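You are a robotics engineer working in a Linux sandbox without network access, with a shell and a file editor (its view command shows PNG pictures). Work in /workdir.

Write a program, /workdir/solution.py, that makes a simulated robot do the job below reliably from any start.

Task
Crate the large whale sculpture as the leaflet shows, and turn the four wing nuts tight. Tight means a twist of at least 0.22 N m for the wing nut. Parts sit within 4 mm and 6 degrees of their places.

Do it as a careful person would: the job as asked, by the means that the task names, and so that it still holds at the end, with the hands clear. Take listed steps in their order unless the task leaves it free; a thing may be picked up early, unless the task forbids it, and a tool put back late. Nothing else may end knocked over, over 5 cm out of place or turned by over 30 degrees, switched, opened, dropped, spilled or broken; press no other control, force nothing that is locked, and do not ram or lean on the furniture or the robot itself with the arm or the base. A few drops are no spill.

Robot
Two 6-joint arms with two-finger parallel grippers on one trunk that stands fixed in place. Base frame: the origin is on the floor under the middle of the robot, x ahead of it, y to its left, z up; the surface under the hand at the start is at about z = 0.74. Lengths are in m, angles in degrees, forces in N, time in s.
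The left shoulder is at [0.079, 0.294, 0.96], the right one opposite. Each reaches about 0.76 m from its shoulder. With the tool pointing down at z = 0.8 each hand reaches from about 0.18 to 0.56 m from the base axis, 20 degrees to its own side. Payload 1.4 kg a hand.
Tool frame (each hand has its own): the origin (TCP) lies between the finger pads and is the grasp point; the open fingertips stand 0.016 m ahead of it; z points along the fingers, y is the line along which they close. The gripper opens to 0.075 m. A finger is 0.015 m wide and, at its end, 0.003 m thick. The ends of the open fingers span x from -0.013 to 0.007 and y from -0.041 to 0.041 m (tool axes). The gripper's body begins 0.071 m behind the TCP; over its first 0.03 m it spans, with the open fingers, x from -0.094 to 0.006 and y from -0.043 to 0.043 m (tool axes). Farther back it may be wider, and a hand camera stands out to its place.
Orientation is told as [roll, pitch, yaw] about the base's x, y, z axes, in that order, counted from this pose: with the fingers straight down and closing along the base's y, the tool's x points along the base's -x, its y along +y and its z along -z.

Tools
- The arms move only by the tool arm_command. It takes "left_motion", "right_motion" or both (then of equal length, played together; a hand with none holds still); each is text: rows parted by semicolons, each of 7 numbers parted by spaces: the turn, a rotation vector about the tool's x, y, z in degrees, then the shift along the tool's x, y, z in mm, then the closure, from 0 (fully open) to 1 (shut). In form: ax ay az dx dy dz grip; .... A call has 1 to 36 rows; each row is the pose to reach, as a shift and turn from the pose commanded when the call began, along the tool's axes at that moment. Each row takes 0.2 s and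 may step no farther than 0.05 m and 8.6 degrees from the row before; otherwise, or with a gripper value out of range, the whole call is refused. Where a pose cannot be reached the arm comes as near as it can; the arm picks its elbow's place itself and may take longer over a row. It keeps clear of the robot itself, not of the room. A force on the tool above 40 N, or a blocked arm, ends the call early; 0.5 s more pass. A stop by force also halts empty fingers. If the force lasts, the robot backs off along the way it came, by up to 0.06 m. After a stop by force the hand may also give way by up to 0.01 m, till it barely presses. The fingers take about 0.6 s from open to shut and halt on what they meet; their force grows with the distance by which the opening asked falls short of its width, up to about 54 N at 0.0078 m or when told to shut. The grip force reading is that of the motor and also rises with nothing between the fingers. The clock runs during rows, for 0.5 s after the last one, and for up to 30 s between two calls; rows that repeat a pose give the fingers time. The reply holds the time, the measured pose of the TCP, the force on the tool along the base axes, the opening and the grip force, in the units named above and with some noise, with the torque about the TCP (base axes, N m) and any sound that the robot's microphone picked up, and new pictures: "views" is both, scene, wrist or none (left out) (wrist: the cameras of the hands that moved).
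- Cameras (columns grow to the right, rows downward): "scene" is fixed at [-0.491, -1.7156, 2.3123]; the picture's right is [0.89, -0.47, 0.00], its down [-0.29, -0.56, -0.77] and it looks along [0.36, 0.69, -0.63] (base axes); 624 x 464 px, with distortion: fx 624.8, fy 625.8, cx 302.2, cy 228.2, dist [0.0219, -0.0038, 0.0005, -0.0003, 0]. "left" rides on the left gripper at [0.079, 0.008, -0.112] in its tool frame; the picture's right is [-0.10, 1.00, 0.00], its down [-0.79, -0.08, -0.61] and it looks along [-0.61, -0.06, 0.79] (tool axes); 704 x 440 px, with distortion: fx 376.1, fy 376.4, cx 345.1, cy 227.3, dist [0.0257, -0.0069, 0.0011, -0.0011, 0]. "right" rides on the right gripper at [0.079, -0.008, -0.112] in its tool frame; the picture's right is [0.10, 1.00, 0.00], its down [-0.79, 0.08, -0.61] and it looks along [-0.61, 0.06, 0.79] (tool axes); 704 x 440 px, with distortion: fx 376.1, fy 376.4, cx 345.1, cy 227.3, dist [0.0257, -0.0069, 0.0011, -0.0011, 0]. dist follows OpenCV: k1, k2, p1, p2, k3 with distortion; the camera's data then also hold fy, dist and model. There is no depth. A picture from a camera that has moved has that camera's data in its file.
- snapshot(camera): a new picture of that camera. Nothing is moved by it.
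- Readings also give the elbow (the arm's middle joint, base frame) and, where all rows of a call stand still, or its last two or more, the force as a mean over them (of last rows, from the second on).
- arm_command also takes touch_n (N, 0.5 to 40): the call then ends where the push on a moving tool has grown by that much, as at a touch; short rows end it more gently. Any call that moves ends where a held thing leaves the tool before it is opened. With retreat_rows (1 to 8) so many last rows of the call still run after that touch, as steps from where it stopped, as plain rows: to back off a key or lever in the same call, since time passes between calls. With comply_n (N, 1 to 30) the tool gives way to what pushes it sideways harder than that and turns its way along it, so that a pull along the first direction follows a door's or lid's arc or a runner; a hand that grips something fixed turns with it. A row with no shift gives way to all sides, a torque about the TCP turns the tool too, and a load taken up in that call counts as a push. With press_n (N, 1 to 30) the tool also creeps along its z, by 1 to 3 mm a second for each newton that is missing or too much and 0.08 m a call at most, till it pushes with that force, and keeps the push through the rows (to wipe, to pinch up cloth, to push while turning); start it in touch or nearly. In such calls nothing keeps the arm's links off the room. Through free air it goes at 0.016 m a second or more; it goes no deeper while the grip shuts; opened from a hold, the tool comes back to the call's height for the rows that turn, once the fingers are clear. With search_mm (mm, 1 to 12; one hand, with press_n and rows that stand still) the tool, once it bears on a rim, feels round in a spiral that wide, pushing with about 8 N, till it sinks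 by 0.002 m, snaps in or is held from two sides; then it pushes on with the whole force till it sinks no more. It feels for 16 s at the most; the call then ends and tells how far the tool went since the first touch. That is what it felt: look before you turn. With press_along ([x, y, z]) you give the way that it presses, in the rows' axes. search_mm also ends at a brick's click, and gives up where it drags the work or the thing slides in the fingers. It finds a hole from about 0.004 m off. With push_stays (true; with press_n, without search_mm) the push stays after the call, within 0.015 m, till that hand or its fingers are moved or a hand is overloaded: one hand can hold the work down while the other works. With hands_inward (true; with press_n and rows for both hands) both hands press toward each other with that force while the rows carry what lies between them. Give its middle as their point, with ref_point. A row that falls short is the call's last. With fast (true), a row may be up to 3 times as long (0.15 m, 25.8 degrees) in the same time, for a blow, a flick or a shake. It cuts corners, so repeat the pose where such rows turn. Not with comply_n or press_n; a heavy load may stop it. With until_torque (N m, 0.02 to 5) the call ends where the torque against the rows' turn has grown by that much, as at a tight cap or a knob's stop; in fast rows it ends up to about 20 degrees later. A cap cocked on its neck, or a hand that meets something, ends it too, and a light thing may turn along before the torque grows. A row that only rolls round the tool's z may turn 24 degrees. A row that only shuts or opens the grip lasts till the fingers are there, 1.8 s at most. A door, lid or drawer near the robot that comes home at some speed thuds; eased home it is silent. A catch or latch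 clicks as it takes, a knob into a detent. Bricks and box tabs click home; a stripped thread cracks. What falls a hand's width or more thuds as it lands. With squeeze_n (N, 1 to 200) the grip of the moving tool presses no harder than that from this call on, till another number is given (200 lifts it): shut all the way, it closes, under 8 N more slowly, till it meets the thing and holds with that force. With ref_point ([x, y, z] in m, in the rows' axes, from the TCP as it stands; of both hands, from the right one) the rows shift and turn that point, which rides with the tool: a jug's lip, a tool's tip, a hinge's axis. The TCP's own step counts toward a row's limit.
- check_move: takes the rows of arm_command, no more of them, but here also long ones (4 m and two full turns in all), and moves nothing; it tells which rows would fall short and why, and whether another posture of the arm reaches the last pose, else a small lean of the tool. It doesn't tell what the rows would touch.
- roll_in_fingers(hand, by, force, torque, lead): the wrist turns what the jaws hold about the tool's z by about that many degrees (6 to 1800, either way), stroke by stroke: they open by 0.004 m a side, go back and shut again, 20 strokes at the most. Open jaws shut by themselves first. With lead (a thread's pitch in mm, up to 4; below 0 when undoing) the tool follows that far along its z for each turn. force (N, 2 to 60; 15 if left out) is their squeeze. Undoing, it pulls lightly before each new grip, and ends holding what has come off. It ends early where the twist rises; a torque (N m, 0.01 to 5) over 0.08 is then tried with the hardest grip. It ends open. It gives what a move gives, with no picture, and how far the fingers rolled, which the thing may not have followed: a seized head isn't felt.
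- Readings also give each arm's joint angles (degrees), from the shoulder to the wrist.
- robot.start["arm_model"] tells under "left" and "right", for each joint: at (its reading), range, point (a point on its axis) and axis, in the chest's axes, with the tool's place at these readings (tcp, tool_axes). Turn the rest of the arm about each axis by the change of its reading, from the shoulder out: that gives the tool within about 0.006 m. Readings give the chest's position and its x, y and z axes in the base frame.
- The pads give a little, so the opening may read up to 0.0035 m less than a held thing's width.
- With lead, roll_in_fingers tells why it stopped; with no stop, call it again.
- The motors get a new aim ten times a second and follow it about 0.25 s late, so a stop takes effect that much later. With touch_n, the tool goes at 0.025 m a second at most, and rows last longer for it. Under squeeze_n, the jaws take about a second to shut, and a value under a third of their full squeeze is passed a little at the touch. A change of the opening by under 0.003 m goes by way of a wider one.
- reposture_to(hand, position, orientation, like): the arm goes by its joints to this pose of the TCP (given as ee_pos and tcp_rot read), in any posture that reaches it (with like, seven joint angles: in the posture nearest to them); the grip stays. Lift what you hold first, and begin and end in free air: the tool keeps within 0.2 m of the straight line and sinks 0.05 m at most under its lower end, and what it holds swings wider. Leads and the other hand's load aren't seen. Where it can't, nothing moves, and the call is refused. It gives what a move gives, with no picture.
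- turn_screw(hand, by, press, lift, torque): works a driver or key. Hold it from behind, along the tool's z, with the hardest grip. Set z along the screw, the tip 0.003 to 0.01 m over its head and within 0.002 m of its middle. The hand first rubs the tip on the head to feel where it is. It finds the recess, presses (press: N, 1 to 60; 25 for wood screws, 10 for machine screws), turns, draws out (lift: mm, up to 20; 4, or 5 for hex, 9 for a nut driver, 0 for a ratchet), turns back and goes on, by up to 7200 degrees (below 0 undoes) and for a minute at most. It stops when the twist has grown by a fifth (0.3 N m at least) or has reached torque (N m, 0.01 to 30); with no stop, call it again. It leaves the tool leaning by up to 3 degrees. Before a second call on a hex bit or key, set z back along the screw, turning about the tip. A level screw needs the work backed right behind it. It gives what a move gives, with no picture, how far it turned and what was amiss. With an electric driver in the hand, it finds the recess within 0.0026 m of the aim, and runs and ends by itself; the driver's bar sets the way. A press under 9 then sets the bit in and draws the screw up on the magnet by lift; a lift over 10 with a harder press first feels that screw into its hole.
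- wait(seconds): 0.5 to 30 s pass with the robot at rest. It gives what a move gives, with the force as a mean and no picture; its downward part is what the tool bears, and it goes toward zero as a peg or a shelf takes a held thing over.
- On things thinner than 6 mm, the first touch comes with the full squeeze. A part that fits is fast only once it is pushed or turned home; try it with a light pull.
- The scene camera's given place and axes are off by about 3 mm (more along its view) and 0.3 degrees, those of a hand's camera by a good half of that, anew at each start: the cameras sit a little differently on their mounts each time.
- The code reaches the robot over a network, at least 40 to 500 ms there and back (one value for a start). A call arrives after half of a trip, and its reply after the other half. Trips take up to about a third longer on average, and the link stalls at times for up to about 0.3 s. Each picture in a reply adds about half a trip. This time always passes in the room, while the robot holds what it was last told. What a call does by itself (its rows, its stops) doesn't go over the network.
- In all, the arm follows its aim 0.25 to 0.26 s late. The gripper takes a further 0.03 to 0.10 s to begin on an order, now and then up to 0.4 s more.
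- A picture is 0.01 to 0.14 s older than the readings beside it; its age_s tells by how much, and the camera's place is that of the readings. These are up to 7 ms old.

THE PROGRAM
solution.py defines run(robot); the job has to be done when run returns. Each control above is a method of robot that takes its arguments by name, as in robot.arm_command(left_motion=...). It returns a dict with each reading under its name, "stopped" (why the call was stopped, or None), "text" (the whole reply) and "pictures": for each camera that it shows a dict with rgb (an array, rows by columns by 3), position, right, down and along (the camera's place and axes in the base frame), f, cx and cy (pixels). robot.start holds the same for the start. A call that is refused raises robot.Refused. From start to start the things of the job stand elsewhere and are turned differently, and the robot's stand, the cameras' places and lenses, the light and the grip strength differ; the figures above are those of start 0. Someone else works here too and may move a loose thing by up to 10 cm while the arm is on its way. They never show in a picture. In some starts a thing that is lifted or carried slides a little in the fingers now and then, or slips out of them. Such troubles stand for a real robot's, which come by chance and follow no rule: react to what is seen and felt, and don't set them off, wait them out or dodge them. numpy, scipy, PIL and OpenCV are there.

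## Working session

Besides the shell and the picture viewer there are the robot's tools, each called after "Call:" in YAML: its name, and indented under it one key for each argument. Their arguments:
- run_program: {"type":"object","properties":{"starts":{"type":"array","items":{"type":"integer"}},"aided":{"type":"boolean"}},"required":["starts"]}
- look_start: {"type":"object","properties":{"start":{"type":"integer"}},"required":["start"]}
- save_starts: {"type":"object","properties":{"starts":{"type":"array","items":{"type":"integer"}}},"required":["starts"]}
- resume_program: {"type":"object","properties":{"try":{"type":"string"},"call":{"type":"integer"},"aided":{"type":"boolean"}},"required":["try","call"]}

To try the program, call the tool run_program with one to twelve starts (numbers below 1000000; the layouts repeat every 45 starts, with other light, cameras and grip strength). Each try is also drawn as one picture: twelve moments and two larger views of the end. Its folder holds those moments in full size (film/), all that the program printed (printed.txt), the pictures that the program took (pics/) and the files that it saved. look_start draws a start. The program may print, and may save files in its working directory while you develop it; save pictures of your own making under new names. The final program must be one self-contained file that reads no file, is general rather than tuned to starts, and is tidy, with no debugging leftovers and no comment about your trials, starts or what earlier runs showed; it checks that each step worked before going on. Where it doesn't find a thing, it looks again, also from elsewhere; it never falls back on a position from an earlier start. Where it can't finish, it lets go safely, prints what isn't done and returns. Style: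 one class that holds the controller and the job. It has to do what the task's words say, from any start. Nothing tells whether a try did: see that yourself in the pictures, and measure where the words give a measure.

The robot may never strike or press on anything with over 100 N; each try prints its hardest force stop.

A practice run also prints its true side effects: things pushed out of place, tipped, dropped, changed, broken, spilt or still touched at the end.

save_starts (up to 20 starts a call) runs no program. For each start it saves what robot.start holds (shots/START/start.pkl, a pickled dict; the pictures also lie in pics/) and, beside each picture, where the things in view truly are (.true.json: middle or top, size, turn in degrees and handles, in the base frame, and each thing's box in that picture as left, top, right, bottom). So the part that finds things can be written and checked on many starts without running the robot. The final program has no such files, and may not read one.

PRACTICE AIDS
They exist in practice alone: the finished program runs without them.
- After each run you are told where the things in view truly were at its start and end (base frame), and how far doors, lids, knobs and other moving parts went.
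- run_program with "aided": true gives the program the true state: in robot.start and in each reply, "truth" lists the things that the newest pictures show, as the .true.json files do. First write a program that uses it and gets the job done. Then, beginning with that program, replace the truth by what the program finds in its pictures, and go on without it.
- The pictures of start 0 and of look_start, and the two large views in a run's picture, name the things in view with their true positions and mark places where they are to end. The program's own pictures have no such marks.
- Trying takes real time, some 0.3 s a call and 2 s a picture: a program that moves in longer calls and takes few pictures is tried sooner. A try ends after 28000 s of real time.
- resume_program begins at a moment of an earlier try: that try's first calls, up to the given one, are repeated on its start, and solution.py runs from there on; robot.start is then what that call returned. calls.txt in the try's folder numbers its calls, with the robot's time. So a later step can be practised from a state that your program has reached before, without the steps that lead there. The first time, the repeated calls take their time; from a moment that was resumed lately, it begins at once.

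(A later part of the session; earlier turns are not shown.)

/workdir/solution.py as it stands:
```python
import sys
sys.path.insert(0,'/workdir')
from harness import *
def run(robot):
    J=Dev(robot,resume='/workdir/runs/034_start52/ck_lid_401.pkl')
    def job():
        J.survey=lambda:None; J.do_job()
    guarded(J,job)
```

```bash
cd /workdir && ls && wc -l src/*.py && cat build.py && ls runs 2>/dev/null | tail -20
```

```text
__pycache__
ba.py
build.py
calfit.py
dev.py
e1.py
e2.py
e3.py
e4.py
ed.py
explib.py
harness.py
kin.py
mock.py
old
pics
replay.py
runs
shots
show.py
sim.py
simall.sh
solution.py
src
src_v031
src_v034
start0
t1.py
t_a.py
t_aim.py
t_b.py
t_c.py
t_conf.py
t_d.py
t_d2.py
t_edge.py
t_err.py
t_f.py
t_far.py
t_fr.py
t_fr2.py
t_hy.py
t_hy2.py
t_hy3.py
t_l.py
t_log.py
t_m.py
t_mini.py
t_mos.py
t_mosaic.py
t_n.py
t_n2.py
t_nut.py
t_probe.py
t_probe2.py
t_q.py
t_r.py
t_s.py
t_short.py
t_st.py
t_st2.py
t_sum.py
t_sync.py
t_top.py
t_truth.py
t_w.py
t_w2.py
t_way.py
t_why.py
t_why2.py
t_why3.py
t_x.py
t_y.py
t_z.py
tmp
tools_lay.py
tools_sheet.py
tr.sh
tw.sh
zoom.py
    20 src/a_head.py
   104 src/b_geom.py
   149 src/c_shape.py
   225 src/d_parts.py
   173 src/e_view.py
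   173 src/f_arm.py
   767 src/g_job.py
   267 src/h_plan.py
   447 src/i_carry.py
   118 src/j_nuts.py
    94 src/k_run.py
  2537 total
import sys,glob
src=''.join(open(f).read() for f in sorted(glob.glob('/workdir/src/*.py')))
mode=sys.argv[1]
if mode=='dev':
    h=open('/workdir/harness.py').read(); h=h[h.index('cv2.setNumThreads'):]
    src=src[:src.index('def run(robot):')]+'import pickle,time,io,traceback\n'+h+'\ndef run(robot):\n    J=Dev(robot); guarded(J,J.do_job)\n'
elif mode=='noscrew':
    h=open('/workdir/harness.py').read(); h=h[h.index('cv2.setNumThreads'):]
    src=src[:src.index('def run(robot):')]+'import pickle,time,io,traceback\n'+h+'''
class NoScrew(Dev):
    def screw_down(self,seat):
        arm,_=self.plan_stroke(seat.thing); self.say('SEE',self.see_nut(self.last_arm,seat.thing),fmt(seat.thing.T)); seat.done=True
    def start_thread(self,arm,*a):
        self.last_arm=None; Dev.start_thread(self,arm,*a); self.last_arm=arm
def run(robot):
    J=NoScrew(robot); guarded(J,J.do_job)
'''
elif mode=='survey':
    h=open('/workdir/harness.py').read(); h=h[h.index('cv2.setNumThreads'):]
    src=src[:src.index('def run(robot):')]+'import pickle,time,io,traceback\n'+h+'\ndef run(robot):\n    J=Dev(robot); guarded(J,J.survey); print([t.part.name for t in J.things if t.lost])\n'
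elif mode=='resume':
    src='''import sys
sys.path.insert(0,'/workdir')
from harness import *
def run(robot):
    J=Dev(robot,resume='/workdir/runs/%s')
    def job():
        %s
    guarded(J,job)
'''%(sys.argv[2],sys.argv[3] if len(sys.argv)>3 else 'J.survey=lambda:None; J.do_job()')
open('/workdir/solution.py','w').write(src)
034_start56
034_start59
034_start60
034_start66
035_start0
035_start46
036_start100
036_start101
036_start90
036_start91
036_start92
036_start93
036_start94
036_start95
036_start96
036_start97
036_start98
036_start99
037_start52
038_start52
```

```bash
cd /workdir && cat harness.py && cat src/a_head.py src/k_run.py src/j_nuts.py
```

```text
import glob,pickle,sys,time,json,os,io,traceback
os.environ.setdefault('OMP_NUM_THREADS','1');os.environ.setdefault('OPENBLAS_NUM_THREADS','1')
_src=''.join(open(_f).read() for _f in sorted(glob.glob('/workdir/src/*.py')))
import linecache; linecache.cache['all.py']=(len(_src),None,_src.splitlines(True),'all.py')
exec(compile(_src,'all.py','exec'))
cv2.setNumThreads(1)
np.set_printoptions(precision=2,suppress=True,linewidth=200)
U6=np.repeat([MM,DEG],3)
def parts_of(kit):
    d={p.name:p for p in vars(kit).values() if isinstance(p,Record)}
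    for n,(a,b) in kit.racks.items(): d[n+' rack']=a; d[n+' rack empty']=b
    return d
def dumps(obj,kit):
    ids={id(p):n for n,p in parts_of(kit).items()}
    f=io.BytesIO(); P=pickle.Pickler(f); P.persistent_id=lambda o:ids.get(id(o)) if isinstance(o,Record) else None; P.dump(obj); return f.getvalue()
def loads(b,kit):
    P=pickle.Unpickler(io.BytesIO(b)); d=parts_of(kit); P.persistent_load=lambda n:d[n]; return P.load()
def fmt(T): return '(%.1f %.1f %.1f|%s)'%(*(T[:3,3]/MM),' '.join('%.1f'%a for a in Rotation.from_matrix(T[:3,:3]).as_euler('xyz',degrees=True)))
def tilt(T): return np.degrees(np.arccos(-T[2,2]))
def describe(p):
    G=p.thing.part.grasps[p.grasp]; sk=norm(offset(G,p.reach)[3:])/DEG
    s='%s%.0f'%(p.arm.name[0],tilt(p.thing.T@p.reach))+('s%.0f'%sk if sk>1 else '')+('R' if p.thing.part.rough[p.grasp] else '')
    if p.meeting is not None: s+='><%.0f,%.0f'%(tilt(p.meeting@G),tilt(p.meeting@p.thing.part.grasps[p.second])); G=p.thing.part.grasps[p.second]
    if p.seat: s+='/%.0f'%tilt(p.seat.T@p.end.way@G)+('v%.0f'%(p.end.drop/MM) if p.end.drop else '')+('L' if p.end.lean else '')
    else: s+='*'
    return s+':%.1f'%p.cost
SKIP=('survey','robot','kit','room','stand','log','shots','last_view','out','t0')
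class Dev(Crater):
    def __init__(self,robot,resume=None):
        self.log=[];self.shots=[];self.last_view=None;self.n=0;self.clock=0;self.out=open('trace.txt','a');self.t0=time.time()
        if resume is None: Crater.__init__(self,robot); return
        self.robot,self.kit,self.room,self.stand=robot,make_kit(),room_shape(),stand_shape()
        vars(self).update(loads(open(resume,'rb').read(),self.kit))
        for arm in self.arms: arm.lookouts=lookouts(arm.side); arm.balls=hand_balls(arm.side)
        new=make_steps(self.kit); self.ghosts=[]; self.floor=TABLE*MM
        for t in self.things: t.grudges=np.zeros(2*len(t.part.grasps))
        for name,seats in self.steps.items():
            for a,b in zip(seats,new[name]): vars(a).update(vars(b),thing=a.thing,done=getattr(a,'done',bool(a.thing)))
        print('resumed',resume,self.clock,robot.start['clock'])
    def say(self,*a,show=False):
        s='[%d %.0f] '%(self.n,self.clock)+' '.join(str(x) for x in a); self.out.write(s+'\n'); self.out.flush()
        if show: print(s)
    def flush_view(self):
        v=self.last_view
        if v is not None:
            self.shots.append(dict(n=v.n,arm=v.arm.name,T=self.tool(v.arm)@v.arm.mount,mount=v.arm.mount,q=v.q,width=v.arm.width,prior=v.prior,T0=v.T0,tag=getattr(v,'tag',''),
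                things=[(t.part,self.where(t)) for t in self.things],free=np.packbits(v.free)[::1].tobytes() if False else cv2.imencode('.png',v.free)[1]))
            self.last_view=None
    def call(self,control,**a):
        self.flush_view()
        r=Crater.call(self,control,**a); self.n+=1; self.clock=r['clock']
        self.log.append((self.n,control,a,{k:v for k,v in r.items() if k!='pictures'},[self.tool(x) for x in self.arms],[x.aim for x in self.arms]))
        if r.get('stopped'): self.say('STOPPED',control,r['stopped'])
        if 'out of reach' in r['text']: self.say('SHORT',[l for l in r['text'].split('\n') if 'out of reach' in l])
        if 'sound' in r['text'].lower(): self.say('SOUND',[l for l in r['text'].split('\n') if 'sound' in l.lower()])
        return r
    def picture(self,arm):
        v=Crater.picture(self,arm); v.n=self.n; v.prior=[self.where(t) for t in self.things]; v.T0=v.T; v.q=arm.q; self.last_view=v; return v
    def track(self,view,thing,*a,**k):
        T0=inv(self.tool(view.arm))@self.where(thing); f=Crater.track(self,view,thing,*a,**k)
        if f.seen: self.say('  track',view.arm.name,thing.part.name,'ok' if f.found else 'NO','share %.2f seen %.0f sur %.0f'%(f.share,f.seen,getattr(f,'surprise',0)),offset(T0,inv(self.tool(view.arm))@self.where(thing))/U6)
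        return f
    def detect(self,views,part,*a,**k):
        t=time.process_time(); F=Crater.detect(self,views,part,*a,**k)
        self.say('detect',part.name,'%.1fs'%(time.process_time()-t),*['\n      %s share %.2f merit %.0f lead %.0f'%(fmt(f.T),f.share,f.merit,f.lead) for f in F]); return F
    def note(self,arm,tag,miss):
        self.say(tag,*(miss/MM).round(1),'F',arm.force.round(0),'w %.1f'%(arm.width/MM))
    def settle(self,arm,goal,within,*a,**k):
        n=self.n; m=Crater.settle(self,arm,goal,within,*a,**k); self.say('settle %.2f in %d'%(m/MM,self.n-n)); return m
    def carry(self,m):
        self.say('MOVE',m.thing.part.name,fmt(m.thing.T),describe(m),'pinch',m.thing.part.pinches[m.grasp]/MM,'to',fmt(m.seat.T if m.seat else m.spot))
        Crater.carry(self,m)
    def advance(self,seats):
        try: Crater.advance(self,seats)
        except Exception as e: self.say('TROUBLE',repr(e),traceback.extract_tb(e.__traceback__)[-2].name); raise
        finally: self.checkpoint(seats[0].part.name[:4])
    def survey(self):
        Crater.survey(self); self.checkpoint('survey')
    def search(self,views,thing,*a,**k):
        T0=self.where(thing); r=Crater.search(self,views,thing,*a,**k); self.say('  search',thing.part.name,r,offset(T0,self.where(thing))/U6); return r
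    def plan_stroke(self,nut):
        arm,tools=Crater.plan_stroke(self,nut); self.say('STROKE',arm.name,fmt(nut.T),5*len(tools)-5,'tilt %.0f'%np.degrees(np.arccos(-tools[0][2,2]))); return arm,tools
    def claim(self,arm,thing,k):
        Crater.claim(self,arm,thing,k); self.say('grip w %.1f'%(arm.width/MM))
    def checkpoint(self,name):
        self.flush_view()
        open('ck_%s_%d.pkl'%(name,self.n),'wb').write(dumps({k:v for k,v in vars(self).items() if k not in SKIP},self.kit)); self.save()
    def save(self):
        self.flush_view()
        open('log.pkl','wb').write(dumps((self.log,self.shots),self.kit))
def guarded(J,f):
    try: f()
    except Exception as e:
        J.say(traceback.format_exc()); print(traceback.format_exc()[-300:])
    J.checkpoint('end'); J.say('end cpu %.0f wall %.0f'%(time.process_time(),time.time()-J.t0),show=True)
"""Crates the large whale sculpture: cradles, whale, posts, two rounds of slats, lid and four wing nuts.

All poses are 4 x 4 matrices in the crate's frame, whose origin is the middle of the base's top face. The arms' readings
are some degrees off, so one Kalman filter estimates their errors together with the poses of the things, from the edges
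of each thing's model fitted to the hand cameras' pictures.
"""
from contextlib import suppress
from types import SimpleNamespace as Record

import cv2
import numpy as np
from scipy.optimize import linear_sum_assignment
from scipy.spatial import ConvexHull
from scipy.spatial.distance import cdist
from scipy.spatial.transform import Rotation

MM = 0.001
DEG = np.pi / 180
EX, EY, EZ = np.eye(3)
CUBE = np.array([(x, y, z) for x in (-1, 1) for y in (-1, 1) for z in (-1, 1)])

    # ------------------------------------------------------------ the job

    def refind(self, thing):
        """Searches for a thing that is not where it was thought to be: near that place first, then everywhere."""
        points, part = grid(self.bench, 15 * MM, (TABLE + 2) * MM), thing.part
        was, views = thing.T[:3, 3].copy(), []
        self.reset(thing, pose(-EZ), spread(1, 1))
        wishes = np.exp(-(norm(points[:, :2] - was[:2]) / 0.11) ** 2)
        for reach in (0.14, 0.2, 0.3, 1.0, 1.0):
            self.keep_high(part is not self.kit.nut)
            views += [self.scan(points, wishes) for _ in range(2 if reach < 1 else 3)]
            for _ in range(0 if reach < 0.2 else 2):
                self.inspect(views, [part], was, reach)
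            self.keep_high(False)
            area = np.clip(was[:2] + [[-reach], [reach]], *self.bench + [[-0.015], [0.015]])
            places = [(area, TABLE * MM), (np.array([(-0.075, -0.13), (0.075, 0.13)]), LID_TOP * MM * self.steps["lid"][0].done)]
            found = [fit for rests in (part.rests[:1], part.rests[1:]) if rests
                     for area, level in places for fit in self.detect(views, part, rests, area, level=level)]
            if found:
                T = max(found, key=lambda fit: fit.merit).T
                self.reset(thing, T, self.resting(T, 3, 2))
                thing.lost = False
                return
            wishes = wishes + 0.3 * (norm(points[:, :2] - was[:2]) < 1.5 * reach)

    def free_hands(self):
        """Stands whatever a hand still holds on the bench."""
        for arm in self.arms:
            if arm.held:
                self.check_hold(arm, 1.5, 3.0)
                self.slide(arm, shifted(self.tool(arm), EZ * self.lift_of(arm.held)), 8 * MM)
                self.put_down(arm, self.spot_for(arm))

    def advance(self, seats):
        """One move toward finishing these seats."""
        part = seats[0].part
        self.keep_high(False)
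        self.free_hands()
        for thing in [t for t in self.things if t.lost and (t.T[2, 3] > -0.5 or t.part is part)]:
            self.refind(thing)
            if thing.lost and thing.part is part:
                raise LookupError("a " + part.name + " cannot be found")
        loose_nuts = [seat for seat in seats if seat.thing and seat.part is self.kit.nut]
        if loose_nuts:
            return self.screw_down(loose_nuts[0])
        later = [seat for name in ("lid", "wing nuts") for seat in self.steps[name] if not seat.done and seat.part is not part]
        move = None if seats[0].foreseen else self.plan_ahead(seats, later)
        for seat in seats if move is None else ():
            seat.foreseen = True
        move = move or self.plan([seat for seat in seats if seat.part is part])
        if not np.isfinite(move.cost):
            raise LookupError("no hand can bring a " + part.name + " to its place")
        self.carry(move)
        if move.seat and move.seat.thing:
            move.seat.done = part is not self.kit.nut

    def do_step(self, name):
        seats, troubles = self.steps[name], 0
        for _ in range(4 * len(seats) + 8):
            left = [seat for seat in seats if not seat.done]
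            if not left:
                return
            try:
                self.advance(left)
            except (RuntimeError, self.robot.Refused) as trouble:
                print(f"{name}: {trouble}")
                troubles += 1
                if troubles > 7:
                    break
        raise RuntimeError(f"the {name} could not be put right")

    def do_job(self):
        try:
            self.survey()
            for name in self.steps:
                self.do_step(name)
        except (RuntimeError, LookupError, self.robot.Refused) as trouble:
            print("Giving up:", trouble)
        self.stand_clear()
        left = [name for name, seats in self.steps.items() if not all(seat.done for seat in seats)]
        print("Not done: " + ", ".join(left) if left else "The whale is crated and the four wing nuts are tight.")

    def stand_clear(self):
        """Puts down what the hands hold and folds the arms away."""
        for action in (self.free_hands, lambda: self.park(self.left), lambda: self.park(self.right)):
            try:
                action()
            except (RuntimeError, self.robot.Refused) as trouble:
                print("Standing clear:", trouble)


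def run(robot):
    Crater(robot).do_job()

    # ------------------------------------------------------------ the wing nuts

    def start_thread(self, arm, seat, way):
        """Gives the held nut a first turn on its rod, as far as the hand can go, and lets it go."""
        nut, poses = arm.held, seat.T @ about(2, np.arange(0, 91, 6) * -DEG) @ way
        postures = self.readings_for(arm, self.tool_for(arm, poses) @ pose(np.outer((0, -STANDOFF), EZ))[:, None])
        usable = np.isfinite(strain(postures).sum(0)) & (self.clearance(arm, postures[0], nut.width + PLAY, self.obstacles()) > 1.5 * MM)
        count = max(np.cumprod(usable).sum(), 1)
        self.bear_down(arm, poses[np.r_[:count, count - 1]], np.r_[np.full(count, 3.0), 0])
        self.let_go(arm)
        self.reset(nut, poses[count - 1], spread(0.5, 5))
        nut.seat, seat.thing = seat, nut

    def plan_stroke(self, nut):
        """The arm that can turn the nut farthest in one grip, and its tool's poses over the nut's foot, clockwise."""
        yaws, best = about(2, np.arange(240, -241, -5) * DEG), (-np.inf, None, None)
        for arm in self.arms:
            for tilt in range(-10, 61, 5):
                R = tool_turn(0, tilt)
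                lowest = apply(pose(R=R), np.array([(6.5, 0, 16), (-5, 0, 16)]) * MM)[:, 2].min()
                tools = yaws @ pose(-(R @ (-1.5, 0, 10)) * (MM, MM, 0) + EZ * (3 * MM - lowest), R)
                postures = np.array([self.readings_for(arm, shifted(tools, (*nut.seat.T[:2, 3], z * MM))) for z in NUT_TRAVEL])
                costs = strain(postures, 3).max(0)
                usable = np.isfinite(costs)
                if usable.any():
                    usable[usable] = self.clearance(arm, postures[1, usable], AROUND_NUT, self.obstacles(nut), beside=PARKED) > 2 * MM
                for first in np.flatnonzero(usable):
                    last = first + np.cumprod(usable[first:first + 34]).sum()
                    worth = 5 * (last - first) - 0.1 * abs(tilt) - 8 * costs[first:last].max()
                    best = max(best, (worth, arm, tools[first:last]), key=lambda option: option[0])
        if best[1] is None or len(best[2]) < 12:
            raise RuntimeError("no hand can turn one of the nuts")
        return best[1:]

    def see_nut(self, arm, nut):
        """Finds the turn and the height of a nut on its rod; tells whether it is there."""
        view = self.look(arm, nut)
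        view.T = self.tool(arm) @ arm.mount
        heights = np.arange(NUT_TRAVEL[1] - 1, NUT_TRAVEL[0] + 3)
        tries = np.array([flat(*nut.seat.T[:2, 3] / MM, z, yaw) for z in heights for yaw in range(0, 180, 5)])
        scores = self.support([view], nut.part.shape, tries, 2)
        self.reset(nut, tries[scores.argmax()], spread(np.array([0.4, 0.4, 1.5]), np.array([1.0, 1.0, 6])))
        return self.track(view, nut).found

    def twist(self, arm, nut):
        """The torque with which the hand turns the nut clockwise, as the motors tell it."""
        return arm.torque[2] + np.cross(self.tool(arm)[:3, 3] - nut.seat.T[:3, 3], arm.force)[2]

    def screw_down(self, seat):
        """Turns a nut down its rod, stroke by stroke, and tight."""
        nut = seat.thing
        arm, tools = self.plan_stroke(nut)
        height, idle, missed = float(np.clip(nut.T[2, 3] / MM, *NUT_TRAVEL[::-1])), [0.06], 0

        def stroke():
            return shifted(tools, (*seat.T[:2, 3], height * MM))

        self.make_room(arm, self.readings_for(arm, stroke()))
        nears = self.readings_for(arm, stroke() @ pose(EZ * -STANDOFF))
        start = (strain(nears, -30) + np.linspace(0, 1, len(nears))).argmin()
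        self.travel(arm, nears[start], AROUND_NUT)
        self.see_nut(arm, nut)
        self.slide(arm, stroke()[start], 10 * MM)
        try:
            for count in range(650 // len(tools) + 4):
                back = self.readings_for(arm, stroke()[np.r_[self.place_in(arm, tools):0:-4, 0]])
                if self.drive(arm, back, 1 - AROUND_NUT / OPEN, wait=True, fast=True):
                    raise RuntimeError("the hand was stopped beside a nut")
                if count % 4 == 3 or missed:
                    if self.see_nut(arm, nut):
                        height = max((height + nut.T[2, 3] / MM) / 2, NUT_TRAVEL[1])
                    elif missed > 1:
                        break
                seat.done = self.wind(arm, nut, stroke(), height - NUT_TRAVEL[1], idle)
                if seat.done:
                    break
                missed = missed + 1 if arm.width < 8 * MM else 0
                height = max(height - PITCH * len(tools) * 5 / 360, NUT_TRAVEL[1])
        finally:
            self.set_opening(arm, AROUND_NUT)
            self.back_off(arm)
        seen = self.see_nut(arm, nut)
        self.note(arm, "tight", nut.T[None, :3, 3])
        if not seen and not seat.done:
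            seat.thing, nut.seat, nut.lost = None, None, True
            raise RuntimeError("a nut has come off its rod")
        seat.done = seat.done and not (seen and nut.T[2, 3] > (NUT_TRAVEL[1] + 2.5) * MM)
        if not seat.done:
            raise RuntimeError("a nut is not yet down and tight")

    def place_in(self, arm, tools):
        """The index of the pose in tools that is turned most like the arm's tool."""
        return int(norm(offset(self.tool(arm), tools)[:, 3:]).argmin())

    def wind(self, arm, nut, tools, left, idle):
        """Grips the nut and turns it through these tool poses, in shorter steps when few millimetres of thread are left and
        when it grows stiff. idle collects the twists of free running. Tells whether the nut has come tight."""
        postures, place = self.readings_for(arm, tools), 0
        self.set_opening(arm, 0.0)
        for _ in range(len(tools) + 5):
            running = max(np.median(idle), 0.05)
            extra = self.twist(arm, nut) - running
            self.note(arm, "twist %.1f %d %.2f" % (left, place, extra), offset(tools[place], self.tool(arm)).reshape(2, 3) * [[1], [MM / DEG]])
            if extra > TIGHT:
                self.call("wait", seconds=0.5)
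                if self.twist(arm, nut) - running > TIGHT - 0.05:
                    return arm.width > 8 * MM
            elif extra < 0.12 and place:
                idle.append(extra + running)
            if place == len(tools) - 1:
                break
            last = min(place + (1 if extra > 0.12 else 7 if left < 0.9 else 11 if left < 2 else len(tools)), len(tools) - 1)
            rows = postures[np.r_[place + 3:last:3, last]]
            guard = dict(until_torque=0.5) if len(rows) > 4 else {}
            stopped = self.drive(arm, rows, hold=1, push=np.r_[-2 * EZ * (left > 3.3), 0, 0, 0], fast=len(rows) > 1, **guard)
            place = self.place_in(arm, tools) if stopped else last
        return False
```

```bash
cd /workdir && cat src/i_carry.py
```

```text
    # ------------------------------------------------------------ picking up

    def loosen(self, thing, cov):
        """Widens the filter's doubt about a thing that may have moved."""
        self.P[thing.at:thing.at + 6, thing.at:thing.at + 6] += cov

    def slipping(self, thing, shift_mm, turn_deg):
        """The covariance of a held thing's sliding between the pads, which is mostly downward."""
        down = self.tool(thing.arm)[2, :3]
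        axes = turn(EY * np.arctan2(down[0], down[2]))
        A = adjoint(inv(thing.T) @ pose(apply(thing.T, thing.pinch)))
        return A @ spread(np.array([0.4, 0.1, 1]) * shift_mm, np.array([0.1, 1, 0.1]) * turn_deg, axes) @ A.T

    def look(self, arm, thing):
        """Takes a picture and corrects the filter by the base and by what is seated near the thing."""
        view = self.picture(arm)
        self.track(view, self.base)
        marks = [t for t in self.things if t.seat and among(t.part, (self.kit.post, self.kit.lid)) and t is not thing]
        for mark in sorted(marks, key=lambda t: norm(t.T[:3, 3] - self.where(thing)[:3, 3]))[:2]:
            self.track(view, mark)
        return view

    def masks_for(self, views, thing):
        """Brings the views' places up to date, and gives the part of each in which the thing may show."""
        for view in views:
            view.T = self.tool(view.arm) @ view.arm.mount
        return [view.free & 1 - self.cover(view, thing) for view in views]

    def search(self, views, thing, cov, guesses=(), likely=None):
        """Searches the views widely for a thing, round where it is thought to be and round other guesses; likely is a pose
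        that stands unless another is clearly better. The filter follows the outcome; tells whether that is a sure find."""
        shape, others, fits = thing.part.shape, self.scenery(thing), []
        masks = self.masks_for(views, thing)

        def fit_near(T, cov, searches):
            starts = [climb(lambda tries, blur: self.support(views, shape, tries, blur, masks), T, cov * size, blurs)[0]
                      for size, blurs in searches]
            found = [fit_shape(views, shape, T, cov, others, (3, 2, 2), start) for start in [T, *starts]]
            for fit in found:
                step = offset(T, fit.T)
                fit.merit = fit.share * fit.seen / (fit.seen + 10) - 0.005 * step @ np.linalg.solve(cov, step)
            return found

        if likely is not None:
            snug = spread(thing.part.snug[:3], thing.part.snug[3:])
            favourite = max(fit_near(likely, snug, [(1, (2, 1))]), key=lambda fit: fit.merit)
            favourite.merit += 0.1
            fits.append(favourite)
        cov = cov + spread(0.3, 0.1)
        for T in [self.where(thing), *guesses] if not fits or favourite.merit < 0.95 else ():
            fits += [fit for fit in fit_near(T, cov, ((0.2, (4, 2, 1)), (1, (8, 4, 2, 1)), (1, (4, 2, 1))))
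                     if gaps_to(others, apply(fit.T, shape.edges[::2, :3]), 0.0, 1 * MM).min() > -2.2 * MM]
        best = max(fits, key=lambda fit: fit.merit, default=Record(share=0.0))
        self.note(views[0].arm, "search %s" % ["%.2f/%.0f" % (f.share, f.seen) for f in fits[:1] + [best] if f.share], np.zeros(0))
        favoured = likely is not None and best is favourite
        if best.share < (0.52 if favoured else 0.6) or best.seen < 10:
            return False
        self.reset(thing, inv(self.tool(thing.arm)) @ best.T if thing.arm else best.T, snug if favoured else cov, thing.arm)
        return favoured or self.agree([self.track(view, thing, start=self.where(thing)) for view in views])

    @staticmethod
    def agree(fits):
        """Whether some view has found the thing and none that shows it well has failed to."""
        return any(fit.found for fit in fits) and all(fit.share > 0.68 or fit.seen < 25 for fit in fits)

    def check_bench(self, view, but):
        """Marks the loose things that ought to be in the view and are not."""
        for thing in self.things:
            if len(thing.part.grasps) and thing is not but and not thing.seat and not thing.arm:
                if norm(thing.T[:3, 3] - view.T[:3, 3]) < 0.35:
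                    fit = self.track(view, thing)
                    thing.lost = not fit.found if fit.found or fit.seen > 40 and fit.share < 0.4 else thing.lost

    def pick(self, move):
        """Comes to the thing in two looks, grips it and lifts it."""
        arm, thing, part = move.arm, move.thing, move.thing.part
        first = thing.T
        self.make_room(arm, self.readings_for(arm, np.array([shifted(first @ move.reach, EZ * up) for up in (0, move.lift)])))
        near = first @ move.reach @ pose(EZ * -STANDOFF)
        far = self.readings_for(arm, shifted(near @ pose(np.outer((-0.05, -0.025, 0), EZ)), EZ * 0.04))
        for q in far[np.isfinite(strain(far)) & (self.clearance(arm, far, OPEN, self.obstacles()) > 15 * MM)][:1]:
            self.travel(arm, q, OPEN)
            view = self.look(arm, thing)
            self.loosen(thing, self.resting(thing.T, 1, 1))
            fit = self.track(view, thing)
            self.check_bench(view, thing)
            thing.lost = not fit.found and fit.seen > 10
            if any(t.lost and norm(t.T[:3, 3] - first[:3, 3]) < 0.2 for t in self.things):
                raise RuntimeError("something near the " + part.name + " has moved")
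        self.travel(arm, self.readings_for(arm, thing.T @ move.reach @ pose(EZ * -STANDOFF)), move.opening)
        view = self.look(arm, thing)
        self.loosen(thing, self.resting(thing.T, 0.3, 0.3))
        fit = self.track(view, thing)
        thing.lost = not fit.found and fit.seen > 14
        if thing.lost:
            raise RuntimeError("the " + part.name + " is not where it was")
        goal = thing.T @ move.reach
        self.settle(arm, goal @ pose(EZ * -STANDOFF), 2.5 * MM, tries=1)
        if self.slide(arm, goal, 10 * MM) not in (None, FELL_SHORT) or self.settle(arm, goal, 0.8 * MM, tries=2) > 5 * MM:
            self.slide(arm, goal @ pose(EZ * -STANDOFF))
            thing.lost = True
            raise RuntimeError("the hand met something on its way to the " + part.name)
        seen = inv(self.tool(arm)) @ thing.T
        self.set_opening(arm, 0.0)
        if arm.width < 0.75 * part.widths[move.grasp] - 2 * MM:
            self.set_opening(arm, move.opening)
            self.back_off(arm)
            thing.lost = True
            raise RuntimeError("the fingers did not get hold of the " + part.name)
        self.claim(arm, thing, move.grasp)
        self.slide(arm, shifted(self.tool(arm), EZ * move.lift), 12 * MM)
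        if arm.width > thing.width + 2 * MM:
            self.reset(thing, seen, spread(1.5, 5), arm)
            raise RuntimeError("the " + part.name + " sits askew in the fingers")
        self.check_hold(arm, 1.0, 2.0)

    def claim(self, arm, thing, k):
        """The shut fingers are taken to have squared the thing between them, save a nut, which they hold by its round hub."""
        part, seen = thing.part, inv(self.tool(arm)) @ self.where(thing)
        thing.grasp, thing.pinch, thing.width, planned = part.grasps[k], part.pinches[k], part.widths[k], inv(part.grasps[k])
        by_hub = part is self.kit.nut and 10 * MM < thing.width < 20 * MM
        shift = (apply(seen, thing.pinch) - apply(planned, thing.pinch)) * (1, 0, 1)
        askew = rotvec(seen[:3, :3] @ planned[:3, :3].T)
        yaw = np.clip(askew @ planned[:3, 2], -20 * DEG, 20 * DEG) * by_hub
        held = shifted(swung(planned, askew * EY, apply(planned, thing.pinch)), shift) @ about(2, yaw)
        thing.seat, arm.held = None, thing
        self.reset(thing, held, spread(0.4, np.array([0.6, 0.6, 8 if by_hub else 0.6])), arm)
        self.loosen(thing, self.slipping(thing, 0.8, 1.0))

    def hand_over(self, giver, meeting, k):
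        """Holds the thing out at the meeting pose, where the other hand takes it by its grasp k."""
        taker, thing = self.other(giver), giver.held
        grasp, width = thing.part.grasps[k], thing.part.widths[k]
        self.park(taker)
        self.travel(giver, self.readings_for(giver, self.tool_for(giver, meeting)))
        self.check_hold(giver, 1.5, 3.0)
        self.travel(taker, self.readings_for(taker, self.where(thing) @ grasp @ pose(EZ * -1.5 * STANDOFF)), width + 1.3 * PLAY)
        for back in (0.7 * STANDOFF, 0):
            self.check_hold(giver, 0.3, 0.5, [giver, taker])
            self.slide(taker, self.where(thing) @ grasp @ pose(EZ * -back), 8 * MM)
        self.settle(taker, self.where(thing) @ grasp, 1 * MM, tries=2)
        self.set_opening(taker, 0.0)
        if not 0.75 * width - 2 * MM < taker.width < width + 2 * MM:
            self.set_opening(taker, width + 2 * PLAY)
            self.back_off(taker)
            raise RuntimeError("the " + taker.name + " hand did not get hold of the " + thing.part.name)
        giver.held = None
        self.claim(taker, thing, k)
        self.set_opening(giver, giver.width + 1.2 * PLAY)
        self.back_off(giver, 1.5 * STANDOFF)
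        self.check_hold(taker, 1.5, 3.0, [giver, taker])

    def check_hold(self, arm, shift_mm, turn_deg, cameras=None):
        """Makes sure that the arm still holds its thing, and sees how it now sits in the fingers."""
        thing, views = arm.held, [self.look(camera, arm.held) for camera in cameras or [arm]]
        if arm.width < 1.3 * MM:
            self.drop_claim(arm).lost = True
            raise RuntimeError("the " + thing.part.name + " has slipped out of the fingers")
        self.loosen(thing, self.slipping(thing, shift_mm, turn_deg))
        return self.agree([self.track(view, thing) for view in views]) or self.search(views, thing, self.slipping(thing, 4, 8))

    def drop_claim(self, arm):
        """The thing that the arm held is taken to stay where it is now."""
        thing, T = arm.held, self.where(arm.held)
        arm.held = None
        self.reset(thing, T, spread(1.0, 1.0))
        return thing

    # ------------------------------------------------------------ putting down

    @staticmethod
    def tool_for(arm, T):
        """The tool's pose that puts the held thing at T."""
        return T @ inv(arm.held.T)

    def post_helper(self, arm, T, tools):
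        """Brings the other hand's camera to where it sees the held thing at T from the side, clear of these tool poses.
        Gives the arms whose cameras then show the thing."""
        helper, part, beside = self.other(arm), arm.held.part, self.readings_for(arm, tools)
        points = apply(T, part.shape.middle + (part.shape.half + 2 * MM) * CUBE)
        points[:, 2] = np.clip(points[:, 2], points[:, 2].min() + 6 * MM, points[:, 2].min() + 30 * MM)
        own = unit(points.mean(0) - apply(tools[-1], arm.mount[:3, 3]))

        def slant(sights):
            end_on = (sights @ T[:3, 0]) ** 2 * self.is_slat(part)
            return 1.5 * (sights @ own) ** 2 + 3 * (sights[:, 2] + 0.55) ** 2 + 2.5 * end_on

        goal = None if part is self.kit.nut else self.vantage(helper, points, (0.2, 0.25, 0.31, 0.38, 0.46), slant, beside)
        if goal is not None:
            with suppress(RuntimeError):
                if norm(goal - helper.q) > 0:
                    self.travel(helper, goal, 0.0)
                return [helper, arm]
        self.make_room(arm, beside)
        return [arm]

    def is_slat(self, part):
        return among(part, (self.kit.long, self.kit.short))

    def true_seat(self, seat):
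        """A slat's place is between the grooves of its two posts, as they stand."""
        if not self.is_slat(seat.part):
            return seat.T
        ends = []
        for sign in (-1, 1):
            end = apply(seat.T, EX * sign * seat.part.shape.half[0])
            post = min(self.of_kind(self.kit.post), key=lambda t: norm(t.T[:2, 3] - end[:2]))
            grooves = apply(post.T, np.array([(x, y, z) for x, y in ((11, 0), (0, 11)) for z in (0, 95)]) * MM)
            ends.append(min(grooves, key=lambda p: norm(p - (*end[:2], POST_TOP * MM))))
        along = ends[1] - ends[0]
        return pose((*np.mean(ends, 0)[:2], seat.T[2, 3]), turn(EZ * np.arctan2(along[1], along[0])))

    def bear(self, arm, poses, points, forces):
        """Takes the held thing through poses, one a row, while it bears with forces on these points of each row."""
        tools = self.tool_for(arm, poses)
        torques = np.cross(points - tools[:, None, :3, 3], forces)
        if self.drive(arm, self.readings_for(arm, tools), push=np.c_[forces.sum(1), torques.sum(1)]):
            raise RuntimeError("the " + arm.name + " arm was stopped with the " + arm.held.part.name)

    def bear_down(self, arm, poses, forces):
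        self.bear(arm, poses, apply(poses, arm.held.part.shape.middle)[:, None], np.outer(forces, -EZ)[:, None])

    def misses(self, thing, seat, way):
        """Where the two ends of a held thing's foot are, relative to their places in the mouth of its seat."""
        ends = np.outer((-1, 1), EX) * (seat.part.shape.half[0] if seat.part is not self.kit.nut else 3 * MM)
        return apply(inv(self.in_mouth(self.true_seat(seat), seat, 0, 0)) @ self.where(thing) @ inv(way), ends) - ends

    def lift_out(self, arm, seat, way):
        self.slide(arm, shifted(self.tool(arm), EZ * max(8 * MM - self.misses(arm.held, seat, way)[:, 2].min(), 0)), 6 * MM)

    def dip_rows(self, seat, end, corner):
        """The poses in which a part goes into its seat by this lower corner first, and the points and forces with which it bears."""
        sx, sy = corner
        keys = np.cumsum(DIP[:, 0])
        rows = np.stack([np.interp(np.arange(keys[-1] + 1), keys, column) for column in DIP[:, 1:].T], 1)
        heights, gaps, short, share = np.maximum(rows[:, :2] * MM, -seat.rise), rows[:, 2:4] * MM, rows[:, 4] * MM, rows[:, 5]
        corners = seat.part.shape.half * [(sx, sy, 0), (-sx, sy, 0)]
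        length = norm(corners[0] - corners[1])
        T = (about(2, sx * sy * np.diff(gaps)[:, 0] / length) @ about(1, sx * np.diff(heights)[:, 0] / length)
             @ about(0, -sy * ROLL * share + end.lean * (1 - share)))
        T = shifted(T, corners[0] + np.c_[-sx * short, -sy * gaps[:, 0], heights[:, 0]] - apply(T, corners[0]))
        mouth = self.in_mouth(self.true_seat(seat), seat, 0, 0)
        forces = np.insert(rows[:, 6:], 3, 0, 1).reshape(-1, 2, 3) * (sx, sy, -1) @ mouth[:3, :3].T
        return mouth @ T @ end.way, apply(mouth @ T, corners), forces

    def dip_corners(self, arm, seat, end):
        """The corners by which the arm can bring its part into the seat, the handiest first."""
        corners, costs = [(sx, sy) for sx in (1, -1) for sy in (1, -1) if sy * end.lean <= 0], []
        for corner in corners:
            poses, points, _ = self.dip_rows(seat, end, corner)
            postures = self.readings_for(arm, self.tool_for(arm, poses[:-3:3]))
            gap = self.clearance(arm, postures, arm.width, self.obstacles(), beside=PARKED).min()
            lever = norm(points[0, 0] - apply(poses[0], arm.held.pinch))
            costs.append(strain(postures, -90).max() + max(6 - gap / MM, 0) / 3 + 5 * lever)
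        return [corners[k] for k in np.argsort(costs) if costs[k] < min(costs) + 1.5]

    def dip(self, arm, seat, end, cameras, corners):
        """Feeds a flat part into its seat. The joints stick and slip by more than its play, so it is tipped, set in by one
        corner and pushed against the seat's walls, and only then righted."""
        thing, depth = arm.held, min(0.66 * seat.rise, 6 * MM)
        for attempt in range(8):
            poses, points, forces = self.dip_rows(seat, end, corners[attempt % len(corners)])
            if attempt:
                self.lift_out(arm, seat, end.way)
                self.slide(arm, self.tool_for(arm, shifted(poses[0], EZ * 4 * MM)), 8 * MM)
                self.check_hold(arm, 0.5, 1.0, cameras)
            levers = norm((points - apply(poses, thing.pinch)[:, None]) * (1, 1, 0))
            forces[..., 2] *= np.minimum(1, 0.09 / levers)
            self.bear(arm, poses, points, forces)
            self.note(arm, "felt", self.misses(thing, seat, end.way))
            self.check_hold(arm, 0.5, 1.0, cameras)
            miss = self.misses(thing, seat, end.way)
            self.note(arm, "dip %s" % (corners[attempt % len(corners)],), miss)
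            if (miss[:, 2] < -depth).all() and (np.abs(miss[:, :2]) < 3.5 * MM).all():
                return
        raise RuntimeError("the " + thing.part.name + " does not go into its place")

    def peck(self, arm, seat, way, cameras):
        """Sets a part lightly on its rods, again and again and round about the aim, till it goes on."""
        thing, lead, mouth = arm.held, np.zeros(3), self.in_mouth(seat.T, seat, 0, 0)
        shares = np.array([0, 0, 0.2, 0.4, 0.6, 0.75, 0.9, 1, 1])
        for attempt in range(25):
            miss = self.misses(thing, seat, way)
            self.note(arm, "peck", miss)
            if seat.part is not self.kit.nut:
                if (miss[:, 2] < -1.8 * MM).all() and (np.abs(miss[:, :2]) < 3.5 * MM).all():
                    return
            elif attempt and (miss[:, 2].mean() < 1.5 * MM or attempt % 4 == 0) and self.is_caught(arm):
                return
            miss = self.misses(thing, seat, way)
            if not attempt or np.abs(miss[:, :2]).max() > 7 * MM:
                if attempt:
                    self.lift_out(arm, seat, way)
                self.slide(arm, self.tool_for(arm, shifted(mouth @ way, EZ * 5 * MM)), 6 * MM)
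                self.check_hold(arm, 0.15, 0.15, cameras)
                miss = self.misses(thing, seat, way)
            aside = turn(EZ * 2.4 * attempt) @ EX * 0.3 * MM * np.sqrt(max(attempt - 2, 0) % 14)
            poses = mouth @ pose(aside + lead + np.outer(4 - 7 * shares, EZ) * MM) @ way
            poses[0] = shifted(self.where(thing), EZ * max(3 * MM - miss[:, 2].min(), 0))
            self.bear_down(arm, poses, np.clip(2.5 * shares - 1.5, 0, 1) * 3)
            if self.misses(thing, seat, way)[:, 2].mean() < -1.5 * MM or attempt % 3 == 2:
                self.check_hold(arm, 0.5, 1.0, cameras)
            astray = np.clip(self.misses(thing, seat, way).mean(0) - aside, -2.5 * MM, 2.5 * MM)
            lead = np.clip(lead - 0.35 * astray * (1, 1, 0), -3 * MM, 3 * MM)
        raise RuntimeError("the " + thing.part.name + " does not go into its place")

    def is_caught(self, arm):
        """Whether the held thing has gone on a rod: the arm then cannot swing it aside."""
        before = self.where(arm.held)[:3, 3]
        swing = np.eye(6)[0] * 14 * MM / norm((before - self.frames(arm)[0][:3, 3])[:2])
        swing *= (1, -1)[self.clearance(arm, arm.q + np.outer((1, -1), swing), arm.width, self.obstacles()).argmax()]
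        self.drive(arm, arm.q + np.outer((0, 0.3, 0.6, 1, 1), swing), push=np.r_[-1.0 * EZ, 0, 0, 0])
        self.note(arm, "swing", (self.where(arm.held)[:3, 3] - before)[None])
        return norm((self.where(arm.held)[:3, 3] - before)[:2]) < 6 * MM

    def note(self, *arguments):
        pass

    def let_go(self, arm, play=0.7 * PLAY):
        """Opens the fingers a little and draws them back."""
        self.set_opening(arm, arm.held.width + play)
        self.drop_claim(arm)
        self.back_off(arm)

    def back_off(self, arm, far=STANDOFF):
        path = self.line(arm, self.tool(arm) @ pose(EZ * -far))
        self.follow(arm, path, 10 * MM)
        self.arrive(arm, path[-1])

    def put_in(self, arm, seat, end):
        """Carries the held thing to its seat and lets it go there."""
        thing, middle = arm.held, seat.part.shape.middle
        way = end.way @ about(2, yaw_of(thing.grasp @ thing.T) * (seat.part is self.kit.nut))
        corners = self.dip_corners(arm, seat, end) if self.is_slat(seat.part) or seat.part is self.kit.cradle else None
        above = shifted(self.dip_rows(seat, end, corners[0])[0][0], EZ * 6 * MM) if corners else shifted(seat.T @ way, EZ * (seat.rise + 12 * MM))
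        hover, low = self.tool_for(arm, above), self.tool_for(arm, self.in_mouth(seat.T, seat, end.drop - seat.rise, end.lean) @ way)
        self.travel(arm, self.readings_for(arm, hover))
        cameras = self.post_helper(arm, shifted(seat.T @ way, EZ * seat.rise), np.array([low, low @ pose(EZ * -STANDOFF), hover]))
        self.check_hold(arm, 1.5, 3.0, cameras)
        if seat.part is self.kit.whale:
            self.slide(arm, self.tool_for(arm, shifted(seat.T, EZ * 6 * MM)), 6 * MM)
            self.check_hold(arm, 0.3, 0.5, cameras)
        elif corners:
            self.dip(arm, seat, end, cameras, corners)
        else:
            self.peck(arm, seat, way, cameras)
        top = (apply(self.where(thing), middle) - apply(seat.T, middle))[2]
        heights = np.r_[np.linspace(top, end.drop, 2 + int(abs(top - end.drop) / (5 * MM)))[1:], [end.drop] * 4]
        poses = np.array([self.in_mouth(self.true_seat(seat), seat, height - seat.rise, end.lean) @ way for height in heights])
        self.bear_down(arm, poses, np.r_[np.zeros(len(heights) - 4), 1.5, 3, 3, 0] * (end.drop == 0))
        self.note(arm, "bottom", offset(poses[-1], self.where(thing)).reshape(2, 3) * [[1], [MM / DEG]])
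        if seat.part is self.kit.nut:
            return self.start_thread(arm, seat, way)
        self.let_go(arm)
        self.confirm(thing, seat, cameras)
        for _ in range(5):
            if self.is_stuck(thing, seat):
                self.confirm(thing, seat, [self.tamp(thing, seat)])

    def confirm(self, thing, seat, cameras):
        """Sees where a thing that was let go has come to rest, and counts its seat as filled if that is the place."""
        shape, slat = thing.part.shape, self.is_slat(thing.part)
        heights = np.arange(0, apply(thing.T, shape.middle)[2] - apply(seat.T, shape.middle)[2] + 5 * MM, 2.5 * MM)
        pitches = pose(shape.middle) @ about(1, np.arange(-18, 19) * DEG if slat else np.zeros(1)) @ pose(-shape.middle)
        for other in self.of_kind(self.kit.post) if slat else ():
            self.loosen(other, spread(0.3, 0.5))
        for other in [None, *self.arms]:
            if other and not self.look_at(other, apply(seat.T, shape.middle + shape.half * CUBE), (0.25, 0.32, 0.4)):
                continue
            views = [self.look(camera, thing) for camera in ([other] if other else cameras)]
            place = self.true_seat(seat)
            hung = shifted(place @ pitches, np.outer(np.r_[0, heights], EZ)[:, None]).reshape(-1, 4, 4)
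            hung = hung[varied(hung, -self.support(views, shape, hung, 2, self.masks_for(views, thing)), 3)]
            thing.lost = not self.search(views, thing, spread(2.0, 3.0), hung, place)
            self.note(cameras[-1], "left", np.array([apply(thing.T, shape.middle) - apply(place, shape.middle), thing.T[2, :3] * MM / DEG]))
            if not thing.lost and self.sits(thing, seat):
                self.reset(thing, thing.T, spread(0.3, 0.3))
                thing.seat, seat.thing = seat, thing
                return
            if other and self.is_stuck(thing, seat):
                return

    def is_stuck(self, thing, seat):
        """Whether the thing is a slat that is in the grooves of its seat, but not down."""
        astray = apply(inv(seat.T) @ thing.T, thing.part.shape.middle)[:2]
        return self.is_slat(thing.part) and not thing.lost and not thing.seat and norm(astray) < 6 * MM and abs(thing.T[2, 1]) < 0.2

    def tamp(self, thing, seat):
        """Presses with shut fingertips on the higher end of a stuck slat; gives the arm that did it."""
        shape = thing.part.shape
        points = apply(thing.T, shape.middle + (shape.half - (30 * MM, shape.half[1], 4.5 * MM)) * CUBE)
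        top = points[points[:, 2].argmax()]
        depth = np.clip(top[2] - seat.T[2, 3] - 39.5 * MM, 0, 25 * MM)
        turns = np.array([tool_turn(heading, tilt, yaw) for heading in range(-90, 91, 15) for tilt in range(5, 46, 10)
                          for yaw in range(-120, 121, 30)])
        tips = apply(pose(R=turns), np.array([(x, y, 16) for x in (6.5, -5) for y in (3, -3)]) * MM)
        weights = np.exp(-tips[..., 2:] / (1.5 * MM))
        tools = pose(top - EZ * depth - (tips * weights).sum(1) / weights.sum(1), turns)
        table = self.make_table(thing, np.repeat([0, 1], len(tools)), np.tile(tools, (1, 2, 1, 1)), PLAY, depth + 14 * MM, 0.0, 4)
        cost, column, _ = self.cheapest([table])
        if not np.isfinite(cost):
            raise RuntimeError("no hand can press the stuck slat down")
        arm, goal = self.arms[column // len(tools)], table.tools[0, column]
        above = shifted(goal, EZ * (depth + 14 * MM))
        self.travel(arm, self.readings_for(arm, above), 0.0)
        self.look(arm, thing)
        self.settle(arm, above, 1 * MM, tries=2)
        poses = shifted(goal, np.outer(np.r_[np.linspace(depth + 10 * MM, 0, 8), 0, 0, 0], EZ))
        self.drive(arm, self.readings_for(arm, poses), push=np.outer(np.r_[np.zeros(8), 2, 4, 4], np.r_[-EZ, 0, 0, 0]))
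        self.note(arm, "tamp", np.array([top, (self.tool(arm) - goal)[:3, 3]]))
        self.slide(arm, above)
        return arm

    def sits(self, thing, seat):
        """Whether the thing is at the seat's place, in any of its poses that look alike."""
        part, T = thing.part, thing.T
        turned = min(norm(offset(seat.T @ twin, T)[3:]) for twin in part.twins)
        return norm(apply(T, part.shape.middle) - apply(seat.T, part.shape.middle)) < 3.2 * MM and turned < seat.slant

    def put_down(self, arm, spot):
        """Stands the held thing on the bench."""
        thing = arm.held
        self.travel(arm, self.readings_for(arm, self.tool_for(arm, shifted(spot, EZ * 18 * MM))))
        self.check_hold(arm, 1.5, 3.0)
        self.bear_down(arm, shifted(spot, np.outer((14, 9, 5, 2, 0, 0, 0, 0, 0), EZ) * MM), (0, 0, 0, 0, 0.5, 1.5, 2, 2, 0.5))
        self.note(arm, "down", offset(spot, self.where(thing)).reshape(2, 3) * [[1], [MM / DEG]])
        self.let_go(arm, 2 * PLAY)
        self.reset(thing, pose((*thing.T[:2, 3], spot[2, 3]), spot[:3, :3]), self.resting(spot, 2, 2))
        thing.lost = not self.track(self.look(arm, thing), thing).found

    def carry(self, move):
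        """Makes a move; if it fails, its grasp and those like it are less welcome from then on."""
        arm, grasps = move.arm, move.thing.part.grasps
        try:
            self.pick(move)
            if move.meeting is not None:
                self.hand_over(arm, move.meeting, move.second)
                arm = self.other(arm)
            if move.seat:
                self.put_in(arm, move.seat, move.end)
            else:
                self.put_down(arm, move.spot)
        except RuntimeError:
            apart = norm(offset(grasps[move.grasp], grasps) / np.repeat([0.03, 25 * DEG], 3))
            move.thing.grudges.reshape(2, -1)[int(move.arm is self.right)] += 2.5 * np.exp(-apart ** 2)
            raise
```

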